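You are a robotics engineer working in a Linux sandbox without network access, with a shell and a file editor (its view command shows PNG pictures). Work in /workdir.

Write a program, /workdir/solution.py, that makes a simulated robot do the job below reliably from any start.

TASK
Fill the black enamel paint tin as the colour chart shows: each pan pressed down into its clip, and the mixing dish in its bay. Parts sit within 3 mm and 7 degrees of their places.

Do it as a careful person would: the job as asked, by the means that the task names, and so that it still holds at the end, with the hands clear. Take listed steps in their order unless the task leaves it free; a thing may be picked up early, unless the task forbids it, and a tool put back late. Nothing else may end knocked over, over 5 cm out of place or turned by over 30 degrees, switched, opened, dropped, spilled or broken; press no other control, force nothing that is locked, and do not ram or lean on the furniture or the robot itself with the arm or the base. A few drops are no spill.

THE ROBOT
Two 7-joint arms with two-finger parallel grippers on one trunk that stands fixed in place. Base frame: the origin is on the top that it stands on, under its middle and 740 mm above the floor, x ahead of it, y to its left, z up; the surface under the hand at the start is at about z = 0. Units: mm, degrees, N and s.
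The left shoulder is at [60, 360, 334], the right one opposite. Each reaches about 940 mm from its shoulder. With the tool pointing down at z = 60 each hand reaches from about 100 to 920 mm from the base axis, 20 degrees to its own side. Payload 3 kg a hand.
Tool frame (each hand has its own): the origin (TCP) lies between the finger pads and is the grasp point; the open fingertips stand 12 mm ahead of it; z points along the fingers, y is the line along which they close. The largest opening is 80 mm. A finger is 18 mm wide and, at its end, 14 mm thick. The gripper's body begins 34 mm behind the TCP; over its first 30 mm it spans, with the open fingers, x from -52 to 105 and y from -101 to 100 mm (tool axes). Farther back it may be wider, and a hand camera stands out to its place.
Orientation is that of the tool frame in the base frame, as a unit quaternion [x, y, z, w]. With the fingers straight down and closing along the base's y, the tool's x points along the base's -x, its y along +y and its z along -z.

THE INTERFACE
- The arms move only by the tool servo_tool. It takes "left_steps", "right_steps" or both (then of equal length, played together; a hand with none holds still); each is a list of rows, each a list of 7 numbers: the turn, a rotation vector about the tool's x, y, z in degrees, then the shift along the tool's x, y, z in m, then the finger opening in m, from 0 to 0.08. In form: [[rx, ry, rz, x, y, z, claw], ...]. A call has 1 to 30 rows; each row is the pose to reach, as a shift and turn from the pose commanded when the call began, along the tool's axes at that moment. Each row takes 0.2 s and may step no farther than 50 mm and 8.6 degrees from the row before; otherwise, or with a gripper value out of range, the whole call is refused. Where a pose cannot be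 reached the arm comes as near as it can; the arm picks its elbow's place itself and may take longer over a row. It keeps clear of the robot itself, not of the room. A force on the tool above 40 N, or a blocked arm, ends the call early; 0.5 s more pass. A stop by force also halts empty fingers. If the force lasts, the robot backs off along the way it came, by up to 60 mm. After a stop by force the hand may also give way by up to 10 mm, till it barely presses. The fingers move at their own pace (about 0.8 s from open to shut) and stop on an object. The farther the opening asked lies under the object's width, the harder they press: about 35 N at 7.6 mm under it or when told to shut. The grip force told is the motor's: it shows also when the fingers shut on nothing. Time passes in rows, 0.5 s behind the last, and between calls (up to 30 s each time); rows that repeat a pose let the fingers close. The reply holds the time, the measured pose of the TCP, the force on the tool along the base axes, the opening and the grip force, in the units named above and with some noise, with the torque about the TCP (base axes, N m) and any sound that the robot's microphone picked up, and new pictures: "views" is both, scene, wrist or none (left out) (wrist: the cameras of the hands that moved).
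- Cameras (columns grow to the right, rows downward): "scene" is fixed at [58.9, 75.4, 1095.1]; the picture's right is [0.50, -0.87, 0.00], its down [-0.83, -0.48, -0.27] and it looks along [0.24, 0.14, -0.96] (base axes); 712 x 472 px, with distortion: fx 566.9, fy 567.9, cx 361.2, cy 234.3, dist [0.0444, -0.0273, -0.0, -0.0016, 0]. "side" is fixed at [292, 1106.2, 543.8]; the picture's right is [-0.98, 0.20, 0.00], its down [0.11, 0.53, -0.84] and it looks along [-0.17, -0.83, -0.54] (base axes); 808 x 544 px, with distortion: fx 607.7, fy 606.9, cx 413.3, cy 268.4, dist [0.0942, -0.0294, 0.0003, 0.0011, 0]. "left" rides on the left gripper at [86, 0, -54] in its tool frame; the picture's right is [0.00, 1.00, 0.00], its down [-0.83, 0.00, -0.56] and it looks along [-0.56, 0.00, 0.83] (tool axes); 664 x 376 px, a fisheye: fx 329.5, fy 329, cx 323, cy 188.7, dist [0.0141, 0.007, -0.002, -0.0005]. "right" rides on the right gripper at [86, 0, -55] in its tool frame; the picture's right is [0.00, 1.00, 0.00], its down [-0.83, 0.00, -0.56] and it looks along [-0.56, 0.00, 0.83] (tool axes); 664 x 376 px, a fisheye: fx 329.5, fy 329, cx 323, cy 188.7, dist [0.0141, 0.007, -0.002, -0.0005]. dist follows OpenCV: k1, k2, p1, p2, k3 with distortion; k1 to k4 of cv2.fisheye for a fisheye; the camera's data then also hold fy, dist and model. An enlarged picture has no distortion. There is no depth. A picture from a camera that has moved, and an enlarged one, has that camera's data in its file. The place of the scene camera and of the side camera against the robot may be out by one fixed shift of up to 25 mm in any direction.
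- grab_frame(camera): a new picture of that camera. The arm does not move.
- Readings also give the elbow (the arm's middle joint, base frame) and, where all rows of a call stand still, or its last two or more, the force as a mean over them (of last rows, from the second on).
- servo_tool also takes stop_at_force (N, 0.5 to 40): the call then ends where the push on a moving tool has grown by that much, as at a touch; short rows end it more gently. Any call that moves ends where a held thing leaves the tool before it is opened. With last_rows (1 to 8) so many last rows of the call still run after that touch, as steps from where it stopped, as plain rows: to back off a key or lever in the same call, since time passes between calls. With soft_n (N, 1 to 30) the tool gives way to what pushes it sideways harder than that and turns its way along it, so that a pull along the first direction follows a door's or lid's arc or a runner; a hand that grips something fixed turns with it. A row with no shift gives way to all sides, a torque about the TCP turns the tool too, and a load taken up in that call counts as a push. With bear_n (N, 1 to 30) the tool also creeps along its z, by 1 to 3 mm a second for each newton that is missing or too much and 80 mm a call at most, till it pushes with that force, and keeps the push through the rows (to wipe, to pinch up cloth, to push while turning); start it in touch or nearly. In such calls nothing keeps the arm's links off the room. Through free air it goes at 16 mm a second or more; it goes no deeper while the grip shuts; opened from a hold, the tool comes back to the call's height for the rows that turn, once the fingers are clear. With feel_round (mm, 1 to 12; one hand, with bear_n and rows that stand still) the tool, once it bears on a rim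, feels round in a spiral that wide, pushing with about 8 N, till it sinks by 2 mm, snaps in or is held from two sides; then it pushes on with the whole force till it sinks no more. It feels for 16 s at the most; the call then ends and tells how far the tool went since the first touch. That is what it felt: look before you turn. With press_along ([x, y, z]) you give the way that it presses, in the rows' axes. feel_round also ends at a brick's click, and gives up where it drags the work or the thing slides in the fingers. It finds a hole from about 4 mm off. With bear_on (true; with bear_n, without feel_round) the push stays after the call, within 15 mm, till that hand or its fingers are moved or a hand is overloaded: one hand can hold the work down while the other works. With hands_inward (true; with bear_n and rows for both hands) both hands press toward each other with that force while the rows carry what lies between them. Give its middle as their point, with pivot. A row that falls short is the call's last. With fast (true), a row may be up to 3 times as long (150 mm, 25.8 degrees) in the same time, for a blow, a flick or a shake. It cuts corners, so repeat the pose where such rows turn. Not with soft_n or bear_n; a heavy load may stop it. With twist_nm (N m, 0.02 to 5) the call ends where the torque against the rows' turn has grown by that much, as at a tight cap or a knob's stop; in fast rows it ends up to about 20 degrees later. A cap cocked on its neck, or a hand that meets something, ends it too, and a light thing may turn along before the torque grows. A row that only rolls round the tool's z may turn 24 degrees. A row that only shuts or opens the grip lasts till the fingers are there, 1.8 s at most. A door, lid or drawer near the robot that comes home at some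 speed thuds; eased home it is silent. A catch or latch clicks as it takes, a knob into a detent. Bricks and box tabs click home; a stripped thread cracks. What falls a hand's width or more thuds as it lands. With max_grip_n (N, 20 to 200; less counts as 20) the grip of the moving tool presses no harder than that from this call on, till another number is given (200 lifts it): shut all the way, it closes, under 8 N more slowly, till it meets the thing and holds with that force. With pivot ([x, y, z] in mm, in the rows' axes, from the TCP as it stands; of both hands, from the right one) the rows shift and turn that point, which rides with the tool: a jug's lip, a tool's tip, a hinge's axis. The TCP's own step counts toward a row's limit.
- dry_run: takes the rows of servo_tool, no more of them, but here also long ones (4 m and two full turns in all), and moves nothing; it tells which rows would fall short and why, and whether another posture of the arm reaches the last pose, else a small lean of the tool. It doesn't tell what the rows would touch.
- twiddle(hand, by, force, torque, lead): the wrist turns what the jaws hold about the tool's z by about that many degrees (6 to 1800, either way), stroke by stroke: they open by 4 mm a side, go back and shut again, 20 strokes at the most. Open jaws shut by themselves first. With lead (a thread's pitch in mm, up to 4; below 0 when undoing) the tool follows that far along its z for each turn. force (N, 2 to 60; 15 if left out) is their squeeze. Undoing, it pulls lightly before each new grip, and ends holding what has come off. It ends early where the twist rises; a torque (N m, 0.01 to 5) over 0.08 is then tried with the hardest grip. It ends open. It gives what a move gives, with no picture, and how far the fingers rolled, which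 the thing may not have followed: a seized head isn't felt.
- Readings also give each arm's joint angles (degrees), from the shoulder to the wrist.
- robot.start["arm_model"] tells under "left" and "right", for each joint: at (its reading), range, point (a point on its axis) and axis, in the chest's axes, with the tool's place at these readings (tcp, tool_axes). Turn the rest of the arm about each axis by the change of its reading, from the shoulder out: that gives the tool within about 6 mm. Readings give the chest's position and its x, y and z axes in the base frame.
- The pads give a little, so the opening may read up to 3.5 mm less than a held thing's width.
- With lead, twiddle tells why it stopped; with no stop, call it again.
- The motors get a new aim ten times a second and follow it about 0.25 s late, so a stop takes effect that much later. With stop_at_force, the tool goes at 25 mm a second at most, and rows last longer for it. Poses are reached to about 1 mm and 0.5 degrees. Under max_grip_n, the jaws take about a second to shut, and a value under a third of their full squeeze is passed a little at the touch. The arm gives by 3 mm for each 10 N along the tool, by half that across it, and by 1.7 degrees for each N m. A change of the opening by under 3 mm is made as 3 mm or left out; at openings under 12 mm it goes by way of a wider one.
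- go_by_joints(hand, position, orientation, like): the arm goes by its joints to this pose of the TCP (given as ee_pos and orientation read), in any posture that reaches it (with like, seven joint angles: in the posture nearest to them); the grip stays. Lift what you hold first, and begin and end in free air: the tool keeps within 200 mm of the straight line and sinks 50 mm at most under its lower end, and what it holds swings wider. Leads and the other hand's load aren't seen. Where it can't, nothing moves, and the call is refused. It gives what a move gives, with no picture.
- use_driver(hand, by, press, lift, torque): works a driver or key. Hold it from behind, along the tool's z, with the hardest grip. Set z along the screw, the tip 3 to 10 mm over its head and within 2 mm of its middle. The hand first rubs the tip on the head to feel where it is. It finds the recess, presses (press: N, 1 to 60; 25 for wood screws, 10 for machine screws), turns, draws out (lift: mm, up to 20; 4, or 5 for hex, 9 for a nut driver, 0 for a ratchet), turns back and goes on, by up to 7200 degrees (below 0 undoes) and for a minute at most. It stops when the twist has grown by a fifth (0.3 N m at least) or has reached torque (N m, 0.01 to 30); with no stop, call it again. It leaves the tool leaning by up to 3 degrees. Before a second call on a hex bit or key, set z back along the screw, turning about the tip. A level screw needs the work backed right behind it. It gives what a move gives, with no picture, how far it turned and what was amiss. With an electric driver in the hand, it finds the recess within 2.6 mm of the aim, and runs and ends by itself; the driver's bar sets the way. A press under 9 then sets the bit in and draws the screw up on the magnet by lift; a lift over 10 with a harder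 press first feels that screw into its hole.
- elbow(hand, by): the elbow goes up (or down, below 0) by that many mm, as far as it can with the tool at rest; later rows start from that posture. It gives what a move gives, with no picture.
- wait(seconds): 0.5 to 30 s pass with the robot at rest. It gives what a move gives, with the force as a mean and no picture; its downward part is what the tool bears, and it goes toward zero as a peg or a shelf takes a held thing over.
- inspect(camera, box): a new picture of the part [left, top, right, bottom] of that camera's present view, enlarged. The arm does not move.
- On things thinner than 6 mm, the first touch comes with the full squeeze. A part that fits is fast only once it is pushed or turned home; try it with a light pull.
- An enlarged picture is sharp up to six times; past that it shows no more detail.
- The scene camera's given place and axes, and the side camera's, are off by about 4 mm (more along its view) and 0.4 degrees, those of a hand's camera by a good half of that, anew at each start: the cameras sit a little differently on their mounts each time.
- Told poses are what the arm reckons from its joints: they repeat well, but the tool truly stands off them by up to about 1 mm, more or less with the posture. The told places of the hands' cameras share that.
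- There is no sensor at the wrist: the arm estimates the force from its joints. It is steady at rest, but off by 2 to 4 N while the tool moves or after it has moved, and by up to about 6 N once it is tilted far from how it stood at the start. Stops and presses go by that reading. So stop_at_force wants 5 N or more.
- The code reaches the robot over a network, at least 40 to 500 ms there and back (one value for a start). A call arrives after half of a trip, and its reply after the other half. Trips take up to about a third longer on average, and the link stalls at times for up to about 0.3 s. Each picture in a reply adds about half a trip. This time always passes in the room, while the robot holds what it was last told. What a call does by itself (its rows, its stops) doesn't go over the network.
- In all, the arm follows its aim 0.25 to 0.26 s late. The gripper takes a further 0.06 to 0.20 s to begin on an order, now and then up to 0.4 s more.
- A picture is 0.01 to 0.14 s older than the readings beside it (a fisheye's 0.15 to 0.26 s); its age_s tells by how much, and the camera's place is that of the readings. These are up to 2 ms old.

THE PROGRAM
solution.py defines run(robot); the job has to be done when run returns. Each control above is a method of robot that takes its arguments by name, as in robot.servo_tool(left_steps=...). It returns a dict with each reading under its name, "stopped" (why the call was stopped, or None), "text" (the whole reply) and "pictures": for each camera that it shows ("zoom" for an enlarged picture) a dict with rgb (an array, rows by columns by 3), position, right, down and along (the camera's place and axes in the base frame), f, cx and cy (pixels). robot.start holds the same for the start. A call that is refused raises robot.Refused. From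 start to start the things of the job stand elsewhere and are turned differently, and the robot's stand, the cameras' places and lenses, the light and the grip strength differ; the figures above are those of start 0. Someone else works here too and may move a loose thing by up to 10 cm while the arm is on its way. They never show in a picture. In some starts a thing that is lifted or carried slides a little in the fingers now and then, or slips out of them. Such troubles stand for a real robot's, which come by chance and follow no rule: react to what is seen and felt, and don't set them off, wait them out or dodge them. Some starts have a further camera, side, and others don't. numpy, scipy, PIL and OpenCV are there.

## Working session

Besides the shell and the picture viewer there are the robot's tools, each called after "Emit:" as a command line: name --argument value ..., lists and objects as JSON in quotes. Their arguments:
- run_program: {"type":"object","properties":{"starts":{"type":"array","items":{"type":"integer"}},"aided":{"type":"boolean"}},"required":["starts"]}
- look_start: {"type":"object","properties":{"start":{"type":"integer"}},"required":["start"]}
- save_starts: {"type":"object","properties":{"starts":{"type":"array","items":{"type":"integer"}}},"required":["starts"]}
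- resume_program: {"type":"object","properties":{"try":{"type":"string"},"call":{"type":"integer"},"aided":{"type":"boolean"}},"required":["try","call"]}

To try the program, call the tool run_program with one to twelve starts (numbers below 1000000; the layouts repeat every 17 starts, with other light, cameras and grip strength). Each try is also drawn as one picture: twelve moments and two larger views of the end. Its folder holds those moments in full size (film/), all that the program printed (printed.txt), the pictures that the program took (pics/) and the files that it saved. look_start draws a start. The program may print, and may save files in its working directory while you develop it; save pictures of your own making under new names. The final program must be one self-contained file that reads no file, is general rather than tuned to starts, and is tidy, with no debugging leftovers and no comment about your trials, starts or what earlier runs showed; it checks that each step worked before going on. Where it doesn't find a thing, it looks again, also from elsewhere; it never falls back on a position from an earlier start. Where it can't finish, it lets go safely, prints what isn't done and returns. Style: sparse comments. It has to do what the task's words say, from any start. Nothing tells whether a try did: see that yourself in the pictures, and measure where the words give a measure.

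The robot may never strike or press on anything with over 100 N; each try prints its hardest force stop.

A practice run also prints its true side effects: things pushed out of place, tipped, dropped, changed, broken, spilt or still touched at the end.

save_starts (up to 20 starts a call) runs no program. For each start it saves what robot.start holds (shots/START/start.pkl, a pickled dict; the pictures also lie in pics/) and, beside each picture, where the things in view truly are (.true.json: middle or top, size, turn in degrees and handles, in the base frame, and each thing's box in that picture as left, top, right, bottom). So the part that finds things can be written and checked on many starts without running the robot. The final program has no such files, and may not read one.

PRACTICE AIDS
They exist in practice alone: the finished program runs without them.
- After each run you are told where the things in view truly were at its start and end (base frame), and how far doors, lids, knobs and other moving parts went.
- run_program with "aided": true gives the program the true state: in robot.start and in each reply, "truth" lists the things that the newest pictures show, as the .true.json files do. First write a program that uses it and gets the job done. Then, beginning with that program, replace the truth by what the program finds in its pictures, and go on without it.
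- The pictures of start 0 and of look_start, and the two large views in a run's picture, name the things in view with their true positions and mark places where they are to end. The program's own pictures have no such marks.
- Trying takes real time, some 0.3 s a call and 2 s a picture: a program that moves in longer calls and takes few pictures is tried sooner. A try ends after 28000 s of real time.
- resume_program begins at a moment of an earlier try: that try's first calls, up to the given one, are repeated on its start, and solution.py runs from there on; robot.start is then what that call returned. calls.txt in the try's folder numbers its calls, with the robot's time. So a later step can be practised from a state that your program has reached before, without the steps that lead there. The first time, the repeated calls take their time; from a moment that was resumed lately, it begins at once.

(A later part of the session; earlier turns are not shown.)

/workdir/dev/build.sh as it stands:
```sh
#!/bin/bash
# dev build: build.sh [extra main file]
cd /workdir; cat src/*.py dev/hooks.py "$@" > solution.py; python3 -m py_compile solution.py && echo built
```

View /workdir/v/t.png

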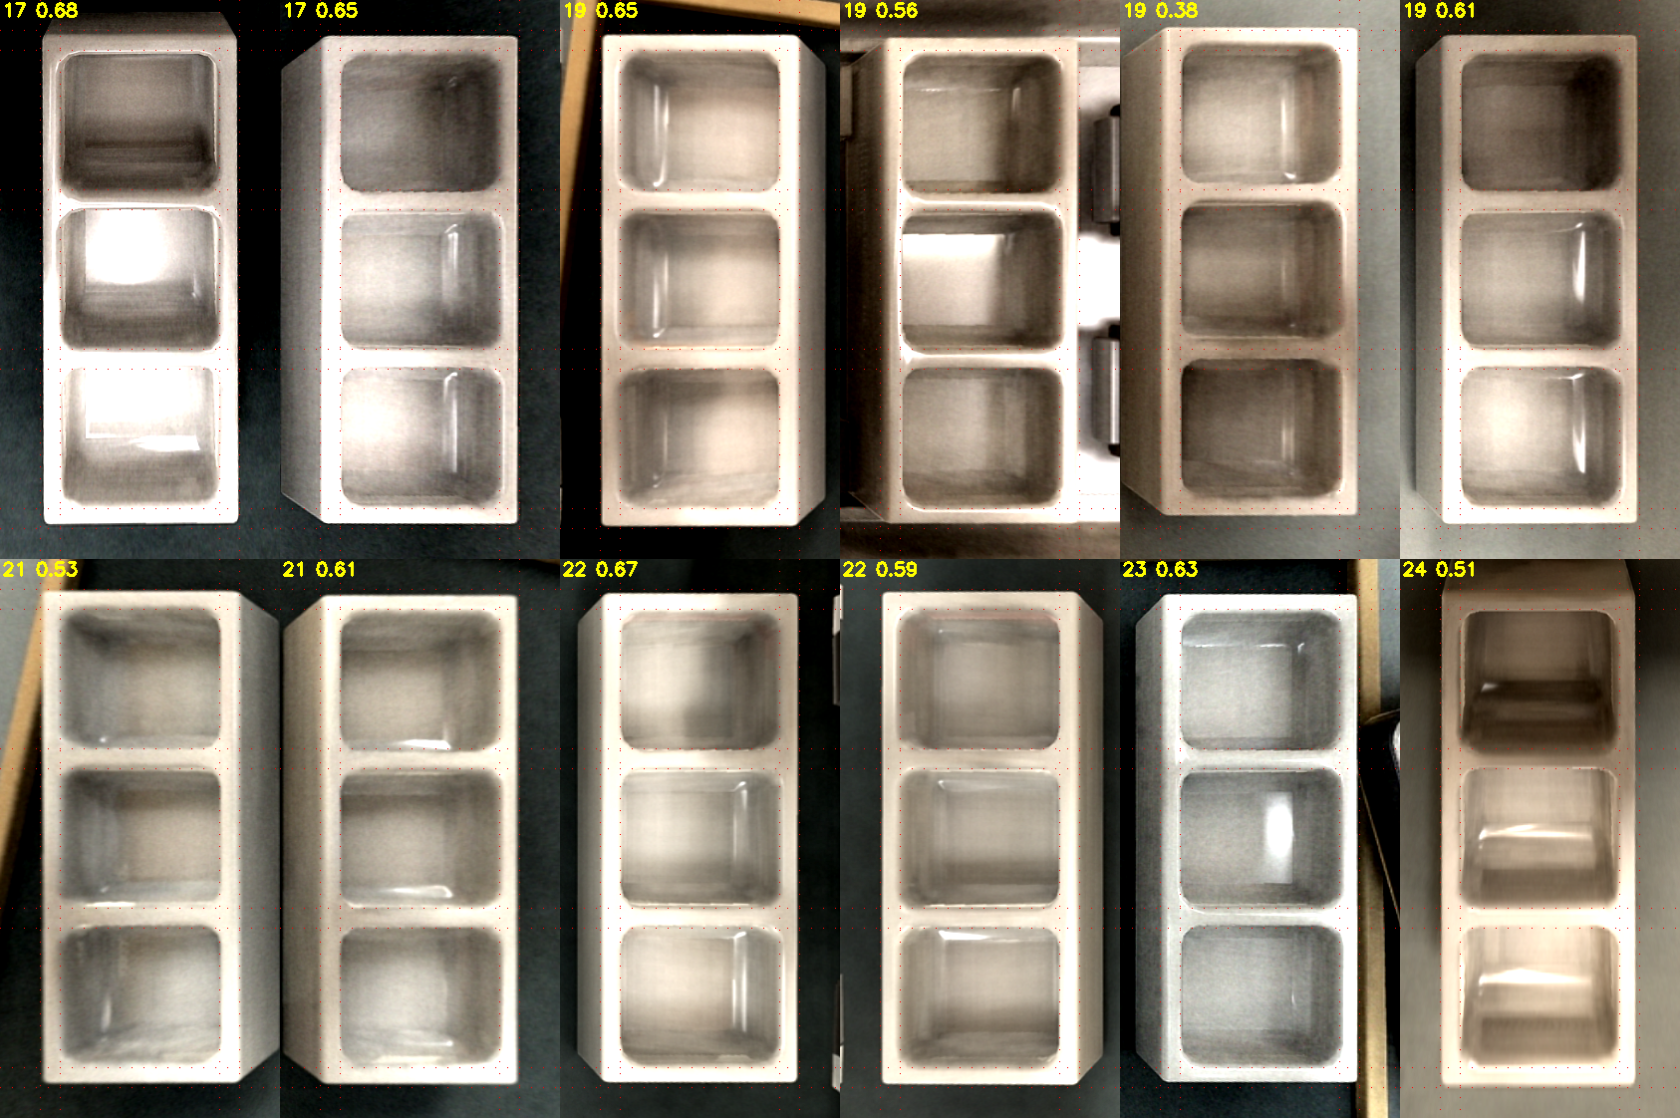

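```bash
cd /workdir; dev/build.sh; wc -l src/*.py; cat src/00_head.py src/10_body.py src/20_room.py
```

```text
built
   38 src/00_head.py
  160 src/10_body.py
  149 src/20_room.py
   58 src/30_camera.py
  120 src/35_shape.py
  178 src/40_things.py
   72 src/45_clutter.py
  157 src/60_hand.py
  284 src/70_bench.py
  214 src/80_plan.py
  322 src/90_job.py
 1752 total
"""Fills the paint tin as the colour chart shows. Units: mm, degrees, N; all places in the base frame."""
from collections import Counter
from contextlib import suppress
from copy import copy
from dataclasses import dataclass, replace
from itertools import islice, product

import cv2
import numpy as np
from scipy import fft, ndimage
from scipy.optimize import linear_sum_assignment
from scipy.spatial import ConvexHull
from scipy.spatial.transform import Rotation

UP = np.array([0.0, 0.0, 1.0])


def turn(axis, angle):
    return Rotation.from_euler(axis, angle, degrees=True).as_matrix()


def pointing_down(yaw, lean=0.0, roll=0.0):
    """Tool axes that close along yaw + 90; a positive lean lifts the hand's camera."""
    return turn('z', yaw) @ np.diag([-1.0, 1.0, -1.0]) @ turn('y', lean) @ turn('x', roll)


def yaw_of(R):
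    return np.degrees(np.arctan2(R[1, 0], R[0, 0]))


def wrap(angle, period=360.0):
    return (angle + period / 2) % period - period / 2


def norm(v):
    return np.linalg.norm(v, axis=-1)


# ---------------------------------------------------------------- the robot's shape and reach

def beads(a, b, radius, gap=0.8):
    a, b = np.array(a, float), np.array(b, float)
    count = int(np.ceil(norm(b - a) / (gap * radius))) + 1
    return [[*p, radius] for p in np.linspace(a, b, count)]


# Links 1 to 6 as capsules, with the arm stretched straight up from its foot.
LINKS = [
    (1, (0, 0, 170), (0, 0, 250), 58), (1, (0, -20, 270), (0, -72, 333), 57),
    (2, (0, 20, 333), (0, 72, 333), 57), (2, (0, 45, 385), (0, 0, 445), 56), (2, (0, 0, 490), (0, 0, 490), 57),
    (3, (0, 0, 535), (0, 0, 575), 57), (3, (40, 30, 612), (82, 56, 649), 55),
    (4, (82, -56, 649), (40, -30, 688), 55), (4, (0, 0, 725), (0, 0, 765), 56),
    (5, (0, 0, 800), (0, 25, 835), 54), (5, (0, 65, 875), (0, 92, 985), 36), (5, (0, 40, 1033), (0, 82, 1033), 48),
    (6, (0, 0, 1033), (-45, 0, 1033), 47), (6, (-88, 0, 995), (-88, 0, 1045), 47)]
HAND = np.array(
    beads((0, 0, -165), (0, 0, -135), 45) + beads((0, -62, -128), (0, 62, -128), 33)
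    + beads((0, -72, -92), (0, 72, -92), 29) + beads((0, -80, -68), (0, 80, -68), 23)
    + beads((0, -85, -52), (0, 85, -52), 18) + beads((-10, -93, -43), (-10, 93, -43), 9, 2.5)
    + beads((10, -93, -43), (10, 93, -43), 9, 2.5) + [[0, y, -108, 18] for y in (-88, 88)]
    + [[-45, y, z, 8] for y in (-8, 8) for z in (-55, -68, -80)]
    + beads((40, 0, -95), (72, 0, -80), 9) + [[92, 0, -69, 21]])
FINGER = np.array(
    [[x, y, z, 1] for x, z in ((-8.2, 11.2), (0, 11.2), (8.2, 11.2), (-8.2, 3), (8.2, 3), (-8.2, -6), (8.2, -6))
     for y in (1, 7.5, 14)] + [[x, 14, -13, 6] for x in (-4, 4)] + [[0, 17, -27, 11]], float)


def hand_balls(opening):
    finger = FINGER + [0, opening / 2, 0, 0]
    return np.concatenate([HAND, finger, finger * [1, -1, 1, 1]])


def hand_corners(opening):
    """The points of a hand that the arms' own control keeps off the arms' bases."""
    body = [(93.1, 10.5, -51.6), (105.7, 10.1, -70.1), (-48.8, 14.5, -46.5), (-47.5, 16, -94)]
    paired = [(13.9, 92.3, -38.6), (13.9, 97.6, -60.8), (28.4, 79.5, -125.4)]
    fingers = [(x, opening / 2 + y, z) for x, thick, z in ((7.5, 12.9, 9.1), (7.3, 16.3, -7.2)) for y in (0, thick)]
    return np.array([(x, y * share, z) for x, y, z in body for share in (-1, 0, 1)]
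                    + [(x * side, y * share, z) for x, y, z in paired for side in (-1, 1) for share in (-1, 0, 1)]
                    + [(x * side, y * share, z) for x, y, z in fingers for side in (-1, 1) for share in (-1, 1)])


class Solid:
    """A box with rounded upright edges."""

    def __init__(self, centre, size, R=np.eye(3), rounding=0.0, margin=0.0):
        self.centre, self.half, self.R = np.array(centre, float), np.array(size) / 2, R
        self.rounding, self.margin = rounding, margin

    def distance(self, points):
        d = np.abs((points - self.centre) @ self.R) - self.half + [self.rounding, self.rounding, 0]
        flat = norm(np.maximum(d[..., :2], 0)) + np.minimum(d[..., :2].max(-1), 0) - self.rounding
        outside = np.hypot(np.maximum(flat, 0), np.maximum(d[..., 2], 0))
        return outside + np.minimum(np.maximum(flat, d[..., 2]), 0) - self.margin

    def blocks(self, eye, points):
        """Whether the box stands between the eye and each point."""
        start, way = (eye - self.centre) @ self.R, (points - eye) @ self.R + 1e-9
        one, other = (-self.half - start) / way, (self.half - start) / way
        return np.minimum(one, other).max(-1).clip(0) < np.maximum(one, other).min(-1).clip(max=1)


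class Arm:
    def __init__(self, name, model, chest):
        self.name = name
        self.low, self.high = np.array(model['range'], float).T
        self.points = np.array(model['point']) + chest
        self.axes = np.array(model['axis']) / norm(np.array(model['axis']))[:, None]
        self.tcp = np.array(model['tcp']) + chest
        self.tool_axes = Rotation.from_matrix(np.array(model['tool_axes']).T).as_matrix()
        R, t = self.frames(-np.array([model['at']], float))
        self.tcp, self.tool_axes = R[7][0] @ self.tcp + t[7][0], R[7][0] @ self.tool_axes
        self.points = np.array([R[i][0] @ self.points[i] + t[i][0] for i in range(7)])
        self.axes = np.array([R[i][0] @ self.axes[i] for i in range(7)])
        self.foot = self.points[0] * [1, 1, 0]
        self.sense = np.sign(self.axes[0, 2])
        balls = [(link, ball) for link, a, b, radius in LINKS for ball in beads(a, b, radius)]
        self.link = np.array([link for link, _ in balls])
        self.body = np.array([ball for _, ball in balls]) * [1, self.sense, 1, 1] + [*self.foot, 0]

    def frames(self, q):
        R, t = [np.tile(np.eye(3), (len(q), 1, 1))], [np.zeros((len(q), 3))]
        for i in range(7):
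            step = Rotation.from_rotvec(np.radians(q[:, i, None]) * self.axes[i]).as_matrix()
            t.append(t[-1] + np.einsum('nij,nj->ni', R[-1], self.points[i] - step @ self.points[i]))
            R.append(R[-1] @ step)
        return R, t

    def tool(self, q):
        R, t = self.frames(np.atleast_2d(q))
        return R[7] @ self.tcp + t[7], R[7] @ self.tool_axes

    def balls(self, q):
        R, t = self.frames(q)
        return np.stack([R[link] @ ball[:3] + t[link] for link, ball in zip(self.link, self.body)], 1)

    def slack(self, q):
        return np.minimum(q - self.low, self.high - q)

    def solve(self, place, axes, q, rounds=60, ease=1.0):
        """Damped inverse kinematics for a batch of poses, easing the joints off their limits."""
        q = np.clip(np.array(q, float), self.low + 2, self.high - 2)
        for k in range(rounds + 1):
            R, t = self.frames(q)
            tcp = R[7] @ self.tcp + t[7]
            twist = Rotation.from_matrix(axes @ (R[7] @ self.tool_axes).transpose(0, 2, 1)).as_rotvec()
            error = np.concatenate([place - tcp, 250 * twist], 1)
            if k == rounds:
                return q, (norm(error) < 0.5) & (self.slack(q).min(1) > 1.9)
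            about = np.stack([R[i] @ self.axes[i] for i in range(7)], 1)
            through = np.stack([R[i] @ self.points[i] + t[i] for i in range(7)], 1)
            J = np.radians(np.concatenate([np.cross(about, tcp[:, None] - through), 250 * about], 2))
            away = np.exp((self.low - q) / 7) - np.exp((q - self.high) / 7)
            push = 6 * ease * away * (k < rounds - 8)
            weighted = J / (1 + 30 * away ** 2)[..., None]
            system = J.transpose(0, 2, 1) @ weighted + 0.03 * np.eye(6)
            error -= np.einsum('nji,nj->ni', J, push)
            step = (weighted @ np.linalg.solve(system, error[..., None]))[..., 0] + push
            step *= np.minimum(1, 15 / (np.abs(step).max(1, keepdims=True) + 1e-9))
            q = np.clip(q + step, self.low + 2, self.high - 2)

    def postures(self, place, axes):
        """Joint solutions from several elbow swings; gives them with the index of their pose."""
        place, axes = np.array(place, float), np.array(axes)
        wrist = place - 200 * axes[:, :, 2] - self.foot
        bearing = self.sense * np.degrees(np.arctan2(wrist[:, 1], wrist[:, 0]))
        seeds = []
        for swing in (0, 45, -45, 85, -85):
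            q = np.tile([swing, 15 + abs(swing) / 5, -swing, 140, swing, 35, 0.0], (len(place), 1))
            q[:, 0] = wrap(q[:, 0] + bearing)
            tool = self.tool(q)[1]
            left = Rotation.from_matrix(tool.transpose(0, 2, 1) @ axes).as_quat()
            roll = np.degrees(2 * np.arctan2(left[:, 2], left[:, 3])) * np.sign(self.axes[6] @ self.tool_axes[:, 2])
            middle = (self.low[6] + self.high[6]) / 2
            q[:, 6] = middle + wrap(roll - middle)
            seeds.append(q)
        index = np.tile(np.arange(len(place)), len(seeds))
        q, ok = self.solve(place[index], axes[index], np.concatenate(seeds))
        return q[ok], index[ok]

    def strain(self, q):
        near_limit = (40 * np.exp(-self.slack(q) / 5)).sum(1)
        stretched = 30 * np.exp((27 - q[:, 3]) / 8)
        return near_limit + stretched + (q[:, 2] / 45) ** 2 + (q[:, 4] / 38) ** 2


def fixtures(arms):
    """The camera post, the arms' feet, and the bounds of the workplace ahead and to the right."""
    solids = [Solid((0, 0, 28), (94, 94, 56), rounding=47), Solid((0, 0, 70), (72, 72, 36), rounding=30),
              Solid((-12, 0, 96), (160, 52, 22)), Solid((-85, 0, 540), (50, 50, 900), turn('y', -11), 25),
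              Solid((1185, 0, 500), (1000, 4000, 3000)), Solid((0, -1100, 500), (4000, 1000, 3000))]
    for arm in arms:
        solids += [Solid(arm.foot + [0, 0, 20], (144, 144, 40), rounding=72),
                   Solid(arm.foot + [0, 0, 70], (130, 130, 140), rounding=65),
                   Solid(arm.foot + [-65, 0, 50], (170, 150, 100), rounding=40),
                   Solid(arm.foot + [-55, 0, 7], (200, 190, 14), rounding=25)]
    return solids


# ---------------------------------------------------------------- obstacles and ways round them

class Room:
    """What the arms must keep clear of."""

    def __init__(self, arms):
        self.arms = arms
        self.solids = {'fixtures': fixtures(arms.values())}
        self.bases = [Solid(arm.foot + [x, -y * np.sign(arm.foot[1]), 38.2 + tall / 2], (172.6, 172.6, tall),
                            rounding=86.3, margin=10.8)
                      for arm in arms.values() for x, y, tall in ((5.3, 6.2, 116.3), (-68.9, 2.1, 75))]
        self.joints, self.refused = {}, []
        self.clutter = None

    def gaps(self, centres, radius, ignore=()):
        """The least distance to any thing for each row of balls, up to 30 mm."""
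        points, size = centres.reshape(-1, 3), np.tile(radius + 2 * (radius > 5), len(centres))
        gap = np.minimum(points[:, 2] - size - 0.5, 30)
        low = np.flatnonzero(points[:, 2] - size < 60)
        for key, solids in self.solids.items():
            for solid in () if key in ignore else solids:
                reach = np.abs(solid.R) @ solid.half + solid.margin + 30
                near = low if solid.centre[2] + reach[2] < 60 else np.arange(len(points))
                near = near[(np.abs(points[near] - solid.centre) < reach + size[near, None]).all(1)]
                gap[near] = np.minimum(gap[near], solid.distance(points[near]) - size[near])
        if self.clutter is not None:
            gap = np.minimum(gap, self.clutter.distance(points) - size)
        return gap.reshape(len(centres), -1).min(1)

    def leeway(self, place, axes, opening):
        """How much nearer to the arms' bases their control would let a hand come, for each pose."""
        corners = place[:, None] + hand_corners(opening) @ axes.transpose(0, 2, 1)
        return np.min([base.distance(corners).min(1) for base in self.bases], 0)

    def hand_gaps(self, tools, opening, ignore=()):
        balls = hand_balls(opening)
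        place, axes = np.array([tool.centre for tool in tools]), np.array([tool.R for tool in tools])
        things = self.gaps(place[:, None] + balls[:, :3] @ axes.transpose(0, 2, 1), balls[:, 3], ignore)
        return np.minimum(things, self.leeway(place, axes, opening))

    def clearance(self, arm, q, opening, load=None, ignore=(), other=None):
        """For each posture, the least distance to anything, and that to the robot beyond what its control likes."""
        place, axes = arm.tool(q)
        hand = hand_balls(opening) if load is None else np.concatenate([hand_balls(opening), load])
        body, leeway = arm.balls(q), self.leeway(place, axes, opening)
        centres = np.concatenate([body, place[:, None] + hand[:, :3] @ axes.transpose(0, 2, 1)], 1)
        radius = np.concatenate([arm.body[:, 3], hand[:, 3]])
        link = np.concatenate([arm.link, np.full(len(hand), 7)])

        def between(part, balls, girth):
            part = part & (radius > 5)
            mine = centres[:, part]
            square = (mine ** 2).sum(2)[..., None] + (balls ** 2).sum(2)[:, None] - 2 * mine @ balls.transpose(0, 2, 1)
            return (np.sqrt(np.maximum(square, 0)) - radius[part, None] - girth).min((1, 2))

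        mate = self.mate(arm)
        at = np.array([self.joints[mate.name] if other is None else other], float)
        place, axes = mate.tool(at)
        theirs = np.concatenate([mate.balls(at)[0], place + HAND[:, :3] @ axes[0].T, place])
        trunk, forearm = arm.link <= 2, (arm.link > 2) & (arm.body[:, 2] < 950)
        own = np.array([between(link >= 5, body[:, trunk], arm.body[trunk, 3]),
                        between(link == 7, body[:, trunk], arm.body[trunk, 3]),
                        between(link == 7, body[:, forearm], arm.body[forearm, 3]),
                        between(link > 0, theirs[None], np.r_[mate.body[:, 3], HAND[:, 3], 55])]).T
        things = np.minimum(self.gaps(centres[:, link > 2], radius[link > 2], ignore), leeway)
        return np.minimum(things, (own - [8, 15, 0, 16]).min(1)), (own - [22, 48, 20, 55]).min(1)

    def shadowed(self, arm, q, lines):
        """Whether the robot or the chart stands in a line of sight, for each posture."""
        mate = self.mate(arm)
        gap = np.min([solid.distance(lines) for key in ('fixtures', 'chart') for solid in self.solids.get(key, ())], 0)
        for who, balls in ((arm, arm.balls(q)), (mate, mate.balls(np.array([self.joints[mate.name]])))):
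            gap = np.minimum(gap, (norm(lines[:, :, None] - balls[:, None]) - who.body[:, 3]).min(2))
        return gap.min(1) < 6

    def robot_balls(self):
        balls = beads((0, 0, 30), (0, 0, 90), 52) + beads((-10, 0, 130), (-90, 0, 550), 30) + [[45, 0, 96, 32]]
        for name, arm in self.arms.items():
            balls += beads(arm.foot + 40 * UP, arm.foot + 100 * UP, 70)
            balls += np.c_[arm.balls(self.joints[name][None])[0], arm.body[:, 3] + 4].tolist()
        return np.array(balls)

    def was_refused(self, arm, q):
        return any(name == arm.name and np.abs(q - old).max() < 12 for name, old in self.refused)

    def mate(self, arm):
        return self.arms['left' if arm.name == 'right' else 'right']

    def route(self, arm, start, goal, opening, load=None, ignore=()):
        """Postures to pass from start to goal: level and low if that is clear, else higher, else searched for."""
        def gaps(q):
            return np.array(self.clearance(arm, q, opening, load, ignore))

        ends = np.array([start, goal])
        end_gaps, end_places = gaps(ends), arm.tool(ends)[0]

        def clear(path):
            q = np.concatenate([np.linspace(a, b, int(np.abs(b - a).max() / 1.5) + 2) for a, b in zip(path, path[1:])])
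            away = norm(arm.tool(q)[0][:, None] - end_places)
            return (gaps(q) > np.minimum(9, (np.minimum(end_gaps, 9)[:, None] - 1.5 + away / 12).min(2))).all()

        share = np.linspace(0, 1, int(np.abs(goal - start).max() / 50) + 2)
        even = start + share[:, None] * (goal - start)
        place, axes = arm.tool(even)
        place[:, 2] = np.interp(share, [0, 1], end_places[:, 2])
        for lift in (0, 30, 70, 130, 220):
            q, ok = arm.solve(place + lift * UP, axes, even, 25, 0.3)
            inner = list(np.where(ok[:, None], q, even)[slice(1, -1) if lift == 0 else slice(None)])
            if clear([start, *inner, goal]):
                path = [start, *inner, goal]
                return path[1:] if load is not None and lift == 0 else shorten(path, clear)[1:]
        path = search(arm, start, goal, clear)
        return path and shorten(path, clear)[1:]


def shorten(path, clear):
    short, i = [path[0]], 0
    while i < len(path) - 1:
        i = next((j for j in range(len(path) - 1, i + 1, -1) if clear([path[i], path[j]])), i + 1)
        short.append(path[i])
    return short


def search(arm, start, goal, clear):
    """Grows a tree of postures from each end until they meet."""
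    rng = np.random.default_rng(1)
    weight = np.array([1, 1, 0.7, 0.8, 0.4, 0.4, 0.25])
    trees = [[[start]], [[goal]]]

    def grow(tree, aim, reach):
        branch = min(tree, key=lambda b: norm((b[-1] - aim) * weight))
        share = min(1, reach / (norm((aim - branch[-1]) * weight) + 1e-6))
        step = branch[-1] + share * (aim - branch[-1])
        if not clear([branch[-1], step]):
            return None
        tree.append(branch + [step])
        return tree[-1]

    for k in range(700):
        mine, theirs = trees[k % 2], trees[1 - k % 2]
        aim = start + rng.random() * (goal - start) + rng.normal(size=7) * rng.uniform(8, 45)
        branch = grow(mine, np.clip(aim, arm.low + 4, arm.high - 4), rng.uniform(5, 30))
        while branch and (joined := grow(theirs, branch[-1], 25)):
            if np.allclose(joined[-1], branch[-1]):
                path = branch + joined[-2::-1]
                return path[::-1] if k % 2 else path
    return None
```

```bash
cd /workdir; cat src/30_camera.py src/35_shape.py src/40_things.py
```

```text
# ---------------------------------------------------------------- pictures

class View:
    """A picture with its camera."""

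    def __init__(self, picture, shift=0.0):
        self.rgb = np.asarray(picture['rgb'])
        self.origin = np.array(picture['position'], float) + shift
        self.axes = np.array([picture['right'], picture['down'], picture['along']], float).T
        self.focal = np.array([picture['f'], picture.get('fy', picture['f'])])
        self.middle = np.array([picture['cx'], picture['cy']])
        self.fisheye = picture['dist'] if picture.get('model') == 'fisheye' else None
        self.size = np.array(self.rgb.shape[1::-1])
        self.hidden = np.zeros(self.rgb.shape[:2], np.uint8)
        self.level = max(np.percentile(self.rgb[::4, ::4], 85), 60.0)

    def pixels(self, points):
        local = (np.asarray(points) - self.origin) @ self.axes
        if self.fisheye is None:
            return local[..., :2] / np.maximum(local[..., 2:], 1e-3) * self.focal + self.middle
        off = norm(local[..., :2]) + 1e-9
        angle = np.minimum(np.arctan2(off, local[..., 2]), 1.4)
        angle = angle * np.polyval([*self.fisheye[::-1], 1], angle ** 2)
        return local[..., :2] * (angle / off)[..., None] * self.focal + self.middle

    def hide(self, balls):
        """Masks what the balls cover."""
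        ring = np.linspace(0, 2 * np.pi, 14)[:, None]
        for ball in balls:
            sight = ball[:3] - self.origin
            if sight @ self.axes[:, 2] > ball[3]:
                across = np.linalg.svd(sight[None])[2][1:] * ball[3]
                outline = self.pixels(ball[:3] + np.cos(ring) * across[0] + np.sin(ring) * across[1])
                cv2.fillPoly(self.hidden, [np.clip(outline, -9999, 9999).astype(np.int32)], 1)

    def sees(self, points):
        at = np.round(self.pixels(points)).clip(-1, self.size).astype(int)
        inside = ((at >= 2) & (at < self.size - 2)).all(-1)
        at = at * inside[..., None]
        return inside & (self.hidden[at[..., 1], at[..., 0]] == 0)

    def sample(self, points, image=None):
        at = self.pixels(points).astype(np.float32)
        image = self.rgb if image is None else image
        return cv2.remap(image, at[..., 0], at[..., 1], cv2.INTER_LINEAR, borderMode=cv2.BORDER_REPLICATE)

    def slide(self, points, height):
        """Where the lines of sight to points meet a level."""
        sight = points - self.origin
        return self.origin + sight * (height - self.origin[2]) / sight[..., 2:]


def sheet(centre, size, pitch, R=np.eye(3)):
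    """A grid of points in the x-y plane of a frame."""
    u, v = (np.arange(-side / 2, side / 2 + 1e-6, pitch) for side in size)
    return centre + u[None, :, None] * R[:, 0] + v[:, None, None] * R[:, 1]


# ---------------------------------------------------------------- finding shapes by their edges

@dataclass(eq=False)
class Pose:
    centre: np.ndarray
    R: np.ndarray

    def __call__(self, points):
        return self.centre + np.asarray(points, float) @ self.R.T

    def local(self, points):
        return (points - self.centre) @ self.R

    def __matmul__(self, other):
        return Pose(self(other.centre), self.R @ other.R)

    def inverse(self):
        return Pose(self.local(np.zeros(3)), self.R.T)

    def moved(self, shift=0.0, spin=0.0):
        return Pose(self.centre + shift, self.R @ turn('z', spin))

    def solid(self, size, centre=(0, 0, 0), **options):
        """A box that stands on a point of this frame."""
        return Solid(self(np.add(centre, size[2] / 2 * UP)), size, self.R, **options)


def outline(centre, size, sign=0, facing=0, sides='xy', trim=0.0):
    """Edges of a level rectangle. Sign 1 is brighter inside; facing 1 shows only from outside, -1 from inside."""
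    edges = []
    for axis, side in product(map('xy'.index, sides), (-1, 1)):
        across, along = side * np.eye(3)[axis], np.eye(3)[1 - axis]
        edges.append((centre + across * size[axis] / 2, along * (size[1 - axis] - 2 * trim), across, sign, facing))
    return edges


class Shape:
    def __init__(self, edges, piece=15.0):
        pieces = [(middle + span * ((k + 0.5) / count - 0.5), span / count, *rest) for middle, span, *rest in edges
                  for count in [int(np.ceil(norm(span) / piece))] for k in range(count)]
        self.middle, self.span, self.across, self.sign, self.facing = map(np.array, zip(*pieces))

    def search(self, view, centre, size, pitch, yaws, least, tolerance=1.0):
        """Level poses where the picture's edges run like the shape's, with their scores."""
        ground = sheet(centre, (size, size), pitch)
        sharp = max(pitch * view.focal[0] / norm(view.origin - centre) / 2.5, 0.3)
        image = view.sample(ground, cv2.GaussianBlur(view.rgb.astype(np.float32), (0, 0), sharp))
        slope = (cv2.Scharr(image, -1, 1, 0) + 1j * cv2.Scharr(image, -1, 0, 1)) / (32 * view.level)
        tensor = (slope ** 2).mean(2) * view.sees(ground)
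        tensor = ndimage.gaussian_filter(tensor / (np.abs(tensor) + 0.025 ** 2), tolerance / pitch)
        side = fft.next_fast_len(len(ground) + int(norm(self.middle[:, :2]).max() / pitch) + 2)
        spectrum = fft.fft2(tensor.astype(np.complex64), (side, side))
        top = self.facing == 0
        points = (self.middle[top] + np.linspace(-0.45, 0.45, 10)[:, None, None] * self.span[top]) @ [1, 1j, 0]
        weight = np.tile((self.across[top] @ [1, 1j, 0]) ** 2 * norm(self.span[top]), (10, 1))
        best, angle = np.zeros(tensor.shape), np.zeros(tensor.shape)
        for yaw in yaws:
            spin = np.exp(1j * np.radians(yaw))
            at = points * spin / pitch
            kernel = np.zeros((side, side), np.complex64)
            np.add.at(kernel, (np.round(at.imag).astype(int), np.round(at.real).astype(int)), weight * spin ** 2)
            score = fft.ifft2(spectrum * fft.fft2(kernel).conj()).real[:len(best), :len(best)] / np.abs(weight).sum()
            angle[score > best] = yaw
            best = np.maximum(best, score)
        peaks = np.argwhere((best > least) & (best == ndimage.maximum_filter(best, int(12 / pitch) + 1)))
        found = [(best[i, j], Pose(ground[i, j] * [1, 1, 0], turn('z', angle[i, j]))) for i, j in peaks]
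        return sorted(found, key=lambda peak: -peak[0])

    def responses(self, view, pose, offsets, covers):
        """How strong each visible piece's edge is at offsets across it."""
        middle, span, across = pose(self.middle), self.span @ pose.R.T, self.across @ pose.R.T
        sight = middle - view.origin
        normal = np.cross(span, sight)
        gain = (normal * across).sum(1)
        seen = view.sees(middle + span / 2) & view.sees(middle - span / 2) & (np.abs(gain) > 0.2 * norm(normal))
        seen &= self.facing * (sight * across).sum(1) <= -0.1 * norm(sight) * np.abs(self.facing)
        for solid, share in product(covers, (-0.4, 0.4)):
            seen &= ~solid.blocks(view.origin, middle + share * span)
        if not seen.any():
            return None
        grid = (middle[seen, None, None] + np.linspace(-0.47, 0.47, 16)[:, None, None] * span[seen, None, None]
                + offsets[:, None] * across[seen, None, None])
        profile = view.sample(grid.reshape(-1, len(offsets), 3)).reshape(*grid.shape).mean(1)
        step = offsets[1] - offsets[0]
        blur = max(0.8 * np.median(norm(sight[seen])) / view.focal[0], 0.12, 0.6 * step)
        slope = ndimage.gaussian_filter1d(profile, blur / step, 1, order=1) * blur / step / view.level
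        sign = self.sign[seen, None]
        strength = np.sqrt((slope ** 2).mean(2)) * (sign * slope.mean(2) <= 0)
        return strength / (strength + 0.04), middle[seen], normal[seen] / gain[seen, None], seen

    def fit(self, views, pose, shifts, turns, covers=(), finest=0.2):
        """Moves the pose within the given shifts (vectors) and turns (rotation vectors) to where the edges are."""
        twists = np.array([[*shift, 0, 0, 0] for shift in shifts] + [[0, 0, 0, *np.radians(t)] for t in turns], float)
        steps = np.array(list(product(np.linspace(-1, 1, 9 if len(twists) < 5 else 5), repeat=len(twists))))
        while True:
            spread = norm(twists[:, :3]).max()
            offsets = np.linspace(-1, 1, 97) * (2.5 * spread + 1)
            found = [r for view in views if (r := self.responses(view, pose, offsets, covers))]
            if not found:
                return pose, np.zeros(1)
            strength, middle, normal, _ = map(np.concatenate, zip(*found))
            strength = ndimage.maximum_filter1d(strength, 1 + 2 * int(spread / 6 / (offsets[1] - offsets[0])), 1)
            moved = steps @ twists @ np.c_[normal, np.cross(middle - pose.centre, normal)].T
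            at = np.clip((moved - offsets[0]) / (offsets[1] - offsets[0]), 0, len(offsets) - 1.001)
            rows, index = np.arange(len(middle)), at.astype(int)
            met = strength[rows, index] * (index + 1 - at) + strength[rows, index + 1] * (at - index)
            best = np.argmax(met.mean(1) - 0.003 * (steps ** 2).sum(1) * min(spread, 1))
            twist = steps[best] @ twists
            pose = Pose(pose.centre + twist[:3], Rotation.from_rotvec(twist[3:]).as_matrix() @ pose.R)
            if spread <= finest:
                return pose, met[best]
            twists = twists * 0.4

    def settle(self, views, pose, shift, yaw, height=0.0, covers=(), finest=0.2):
        """Fits a level pose; its height may change along the first view's line of sight."""
        sight = views[0].origin - pose.centre
        shifts = [pose.R[:, 0] * shift, pose.R[:, 1] * shift] + [sight * height / sight[2]] * (height > 0)
        return self.fit(views, pose, shifts, [UP * yaw], covers, finest)


# ---------------------------------------------------------------- the things of the job

PAN_SIZE, DISH_SIZE = np.array([19.0, 30.0, 12.0]), np.array([40.0, 100.0, 14.0])
PLATE, TRAY = 8.0, 6.0

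# The tin's x runs toward the dish, its y toward the hinge. Places 0 to 7 are the hinge row, 16 is the bay.
PITCH, ROW, BAY = 22.4, 25.05, 16
PLACES = np.array([[-29.57 + PITCH * (k - 3.5), v, PLATE] for v in (ROW, -ROW) for k in range(8)] + [[98.1, 0, 6.3]])
DIVIDERS = np.array([[-29.57 + PITCH * (k - 4), v, 12.1] for v in (ROW, -ROW) for k in range(9)])
GUIDES = [([98.1 + u, v, 11.9], (2.75, 14)) for u in (-22.3, 22.3) for v in (-40, 40)]
RAILS = [([98.1, v, 11.9], (48, 2.75)) for v in (-52.1, 52.1)]
TIN = Shape(outline([0, 0, 20.8], (260, 120.7), 1, trim=9) + outline([-29.57, 0, PLATE], (187.3, 98.9), trim=2)
            + [edge for place in DIVIDERS for edge in outline(place, (1.3, 21), sides='x')]
            + [edge for place in PLACES[:BAY] for edge in outline(place + 6 * UP, (9, 34.2), sides='y')]
            + [edge for place, size in GUIDES for edge in outline(place, size, 1, sides='x')]
            + [edge for place, size in RAILS for edge in outline(place, size, 1, sides='y')], 22)

PAN_OUTLINE = Shape(outline([0, 0, 12], (18.1, 29.1), trim=1.5), 30)
PAN = Shape(outline([0, 0, 12], (18.8, 29.7), 1, trim=1) + outline([0, 0, 12], (17, 27.9), -1, trim=1), 10)
DISH = Shape(outline([0, 0, 14], (39.8, 99.8), 1, trim=3)
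             + [edge for v in (-32, 0, 32) for edge in outline([0, v, 14], (32.4, 29.3), trim=6)], 20)

# The chart is a leaning A3 card; its x runs along its foot, its y up its face.
CHART_LEAN = turn('z', -90) @ turn('x', 59.5)
SWATCHES = np.array([[-175.3 + 41 * k, v, 0] for v in (195.5, 97) for k in range(8)])
CHART = Shape([edge for place in SWATCHES for edge in outline(place, (35.5, 69.5), -1, trim=3)]
              + outline([0, 148.5, 0], (420, 297), 1, trim=10), 70)
CHART_ENDS = Shape(outline([0, 148.5, 0], (420, 297), 1, sides='x', trim=10)
                   + outline([0, 136.5, 0], (400, 209), -1, sides='x', trim=14)
                   + outline([0, 136.5, 0], (396, 209), 1, sides='x', trim=14), 50)
CHART_ROW = Shape([edge for a in SWATCHES[:8, 0] for edge in outline([0, -a, 0], (16, 35.5), sides='y')])


def patch(view, pose, centre, size, pitch=1.0):
    """The colours seen on a rectangle of a thing."""
    points = sheet(pose(centre), size, pitch, pose.R)
    return view.sample(points)[view.sees(points)].astype(float)


def find_chart(view):
    """The chart's pose, the colours of its sixteen places relative to its paper, and how well it fits."""
    def fitted(pose, shifts):
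        for shift in shifts:
            pose, met = CHART.settle([view], pose, shift, shift / 6, shift / 2, finest=1)
        return met.sum() / len(CHART.sign), pose

    def ends(pose):
        return CHART_ENDS.settle([view], pose, 3, 0.5, finest=1)[1].sum() / len(CHART_ENDS.sign)

    row = CHART_LEAN @ [0, SWATCHES[0, 1], 0]
    middle = view.origin * [0, 1, 0] + [600, 0, row[2] + 5]
    found = [fitted(Pose(pose(5 * UP - row * [1, 0, 0]), pose.R @ CHART_LEAN), (20, 6))
             for _, pose in CHART_ROW.search(view, middle, 900, 2.5, range(-45, 46, 2), 0.25, 2.5)[:8]]
    score, pose = max(found, key=lambda fit: fit[0], default=(0, None))
    if score < 0.35:
        return None
    # The swatches repeat, so the card's ends must tell which column is which.
    columns = [fitted(Pose(pose([41 * k, 0, 0]), pose.R), (8,)) for k in range(-3, 4)]
    score, pose = max(columns, key=lambda fit: ends(fit[1]))
    if score < 0.42 or ends(pose) < 0.3 or not view.sees(pose(SWATCHES)).all():
        return None
    paper = [np.percentile(patch(view, pose, [a, 153, 0], (41, 20), 2), 80, axis=0) for a in SWATCHES[:, 0]]
    paint = [np.median(patch(view, pose, place, (18, 40), 2), 0) for place in SWATCHES]
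    return pose, np.array(paint) / paper, score


def find_tin(views, covers=()):
    """The tin's pose and how well it fits, from whole pictures."""
    best = (0, None)
    for view in views:
        below = view.origin * [1, 1, 0] + 14 * UP
        for _, pose in TIN.search(view, below, 620, 2.5, range(0, 360, 3), 0.2, 2.0)[:2]:
            for spin in (0, 180):
                fitted, met = TIN.settle([view], Pose(pose.centre, pose.R @ turn('z', spin)), 8, 3, 3, covers, 1)
                best = max(best, (met.sum() / len(TIN.sign), fitted), key=lambda found: found[0])
    return best


@dataclass(eq=False)
class Part:
    """A pan, or the dish if it has no colour."""
    pose: Pose
    colour: np.ndarray = None
    on_tray: bool = False
    blur: float = 0.0

    @property
    def size(self):
        return DISH_SIZE if self.colour is None else PAN_SIZE

    @property
    def shape(self):
        return DISH if self.colour is None else PAN

    def span(self, spin):
        """The width between the fingers; along its length the dish is held by its two cross walls."""
        if spin % 90:
            return norm(self.size[:2])
        return self.size[0] if spin % 180 else 34.7 if self.colour is None else self.size[1]


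def blur_at(view, pose):
    sight = view.origin - pose.centre
    return norm(sight) ** 3 / sight[2] ** 2


def rings_of(view, pose):
    """The colours along a pan's four sides, from inside its rim to well outside, and the white of the rim."""
    sides = PAN_OUTLINE.middle[:, None] + np.linspace(-0.5, 0.5, 16)[:, None] * PAN_OUTLINE.span[:, None]
    rings = [pose(sides + PAN_OUTLINE.across[:, None] * offset) for offset in (-2.5, -0.3, 0, 0.3, 2.5, 9)]
    rings = np.array([np.median(view.sample(ring), 1) for ring in rings], float)
    white = np.sort(rings[1:4].max(0), 0)[1:].mean(0) + 1
    return rings / white, white


def paint_of(view, pose):
    """A pan's colour relative to its white rim."""
    return np.median(patch(view, pose, 12 * UP, (13, 24)), 0) / rings_of(view, pose)[1]


def read_pan(view, pose):
    """The pan with its colour, if a pan lies there paint up."""
    inside = patch(view, pose, 12 * UP, (13, 24))
    if len(inside) < 250 or view.sees(pose(PAN.middle)).mean() < 0.85:
        return None
    rings, white = rings_of(view, pose)
    paint, rim, ground = paint_of(view, pose), rings[1:4].max(0).min(1), np.median(rings[5].mean(1))
    even = (inside / white).std(0).mean() < 0.06 and np.abs(rings[0] - paint).mean(1).max() < 0.08
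    coloured = (rim - rings[0].min(1)).min() > 0.2
    pale = (rim - rings[4].min(1)).min() > 0.15 and ground < 0.8 and paint.min() > 0.6
    return Part(pose, paint, ground < 0.4, blur_at(view, pose)) if even and (coloured or pale) else None


def find_pans(view, centre, size):
    found = []
    for _, pose in PAN_OUTLINE.search(view, centre * [1, 1, 0] + 15 * UP, size, 0.9, range(0, 180, 6), 0.42)[:40]:
        pose, _ = PAN.settle([view], Pose(pose.centre + 3 * UP, pose.R), 2.5, 6, finest=0.4)
        if seen := read_pan(view, pose):
            pose.centre = view.slide(pose(12 * UP), 12 + TRAY * seen.on_tray) - 12 * UP
            found.append(seen)
    return found


def find_dish(view, centre, size):
    """The best fit of the dish and its score."""
    best = (0, None)
    for _, pose in DISH.search(view, centre * [1, 1, 0] + 18 * UP, size, 1.5, range(0, 180, 3), 0.35, 1.5)[:4]:
        pose, met = DISH.settle([view], Pose(pose.centre + 4 * UP, pose.R), 3, 3, 5, finest=0.4)
        body = np.concatenate([patch(view, pose, [u, 0, 14], (1, 90)) for u in (-18, 18)])
        if len(met) == len(DISH.sign) and np.median(body) > 0.7 * view.level:
            best = max(best, (np.sort(met)[:-6].mean(), pose), key=lambda found: found[0])
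    return best


def colour_gaps(paints, swatches):
    """How unlike each paint is to each swatch of the chart; brightness counts less than hue."""
    gap = np.array(paints)[:, None] - (0.075 + 0.75 * swatches)
    return norm(gap - 0.55 * gap.mean(2, keepdims=True))


def skin(view, pose, size):
    """The slopes of brightness over a block's top and its wall toward +x, as a unit vector."""
    run = np.arange(0.5 - size[2], size[0] - 0.3, 0.2)
    path = np.c_[size[0] / 2 - run.clip(0), 0 * run, size[2] + run.clip(max=0)]
    points = pose(path[:, None] + np.arange(-size[1] / 2, size[1] / 2, 0.2)[:, None] * [0, 1, 0])
    light = cv2.GaussianBlur(np.log(view.sample(points).sum(2) + 30.0), (0, 0), 1.5)
    slopes = np.tanh(np.array(np.gradient(light)) / 0.02).ravel()
    return slopes / (norm(slopes) + 1e-9)


def pads(opening):
    """The borders of the black finger pads in the tool's frame."""
    edges = [((9, 9.12, 2.5), (0, 0, 11), (0, 1, 0)), ((0, 7.32, -5.3), (14, 0, 0), (0, 1, 0)),
             ((6.5, 4.5, 12.57), (0, 6, 0), (0, 0, 1)), ((-9, 4.5, -4.12), (0, 6, 0), (0, 0, -1))]
    return Shape([(np.add(middle, [0, opening / 2, 0]) * side, np.array(span), across * side, -1, 0)
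                  for middle, span, across in edges for side in np.array([[1, 1, 1], [1, -1, 1]])], 6)
```

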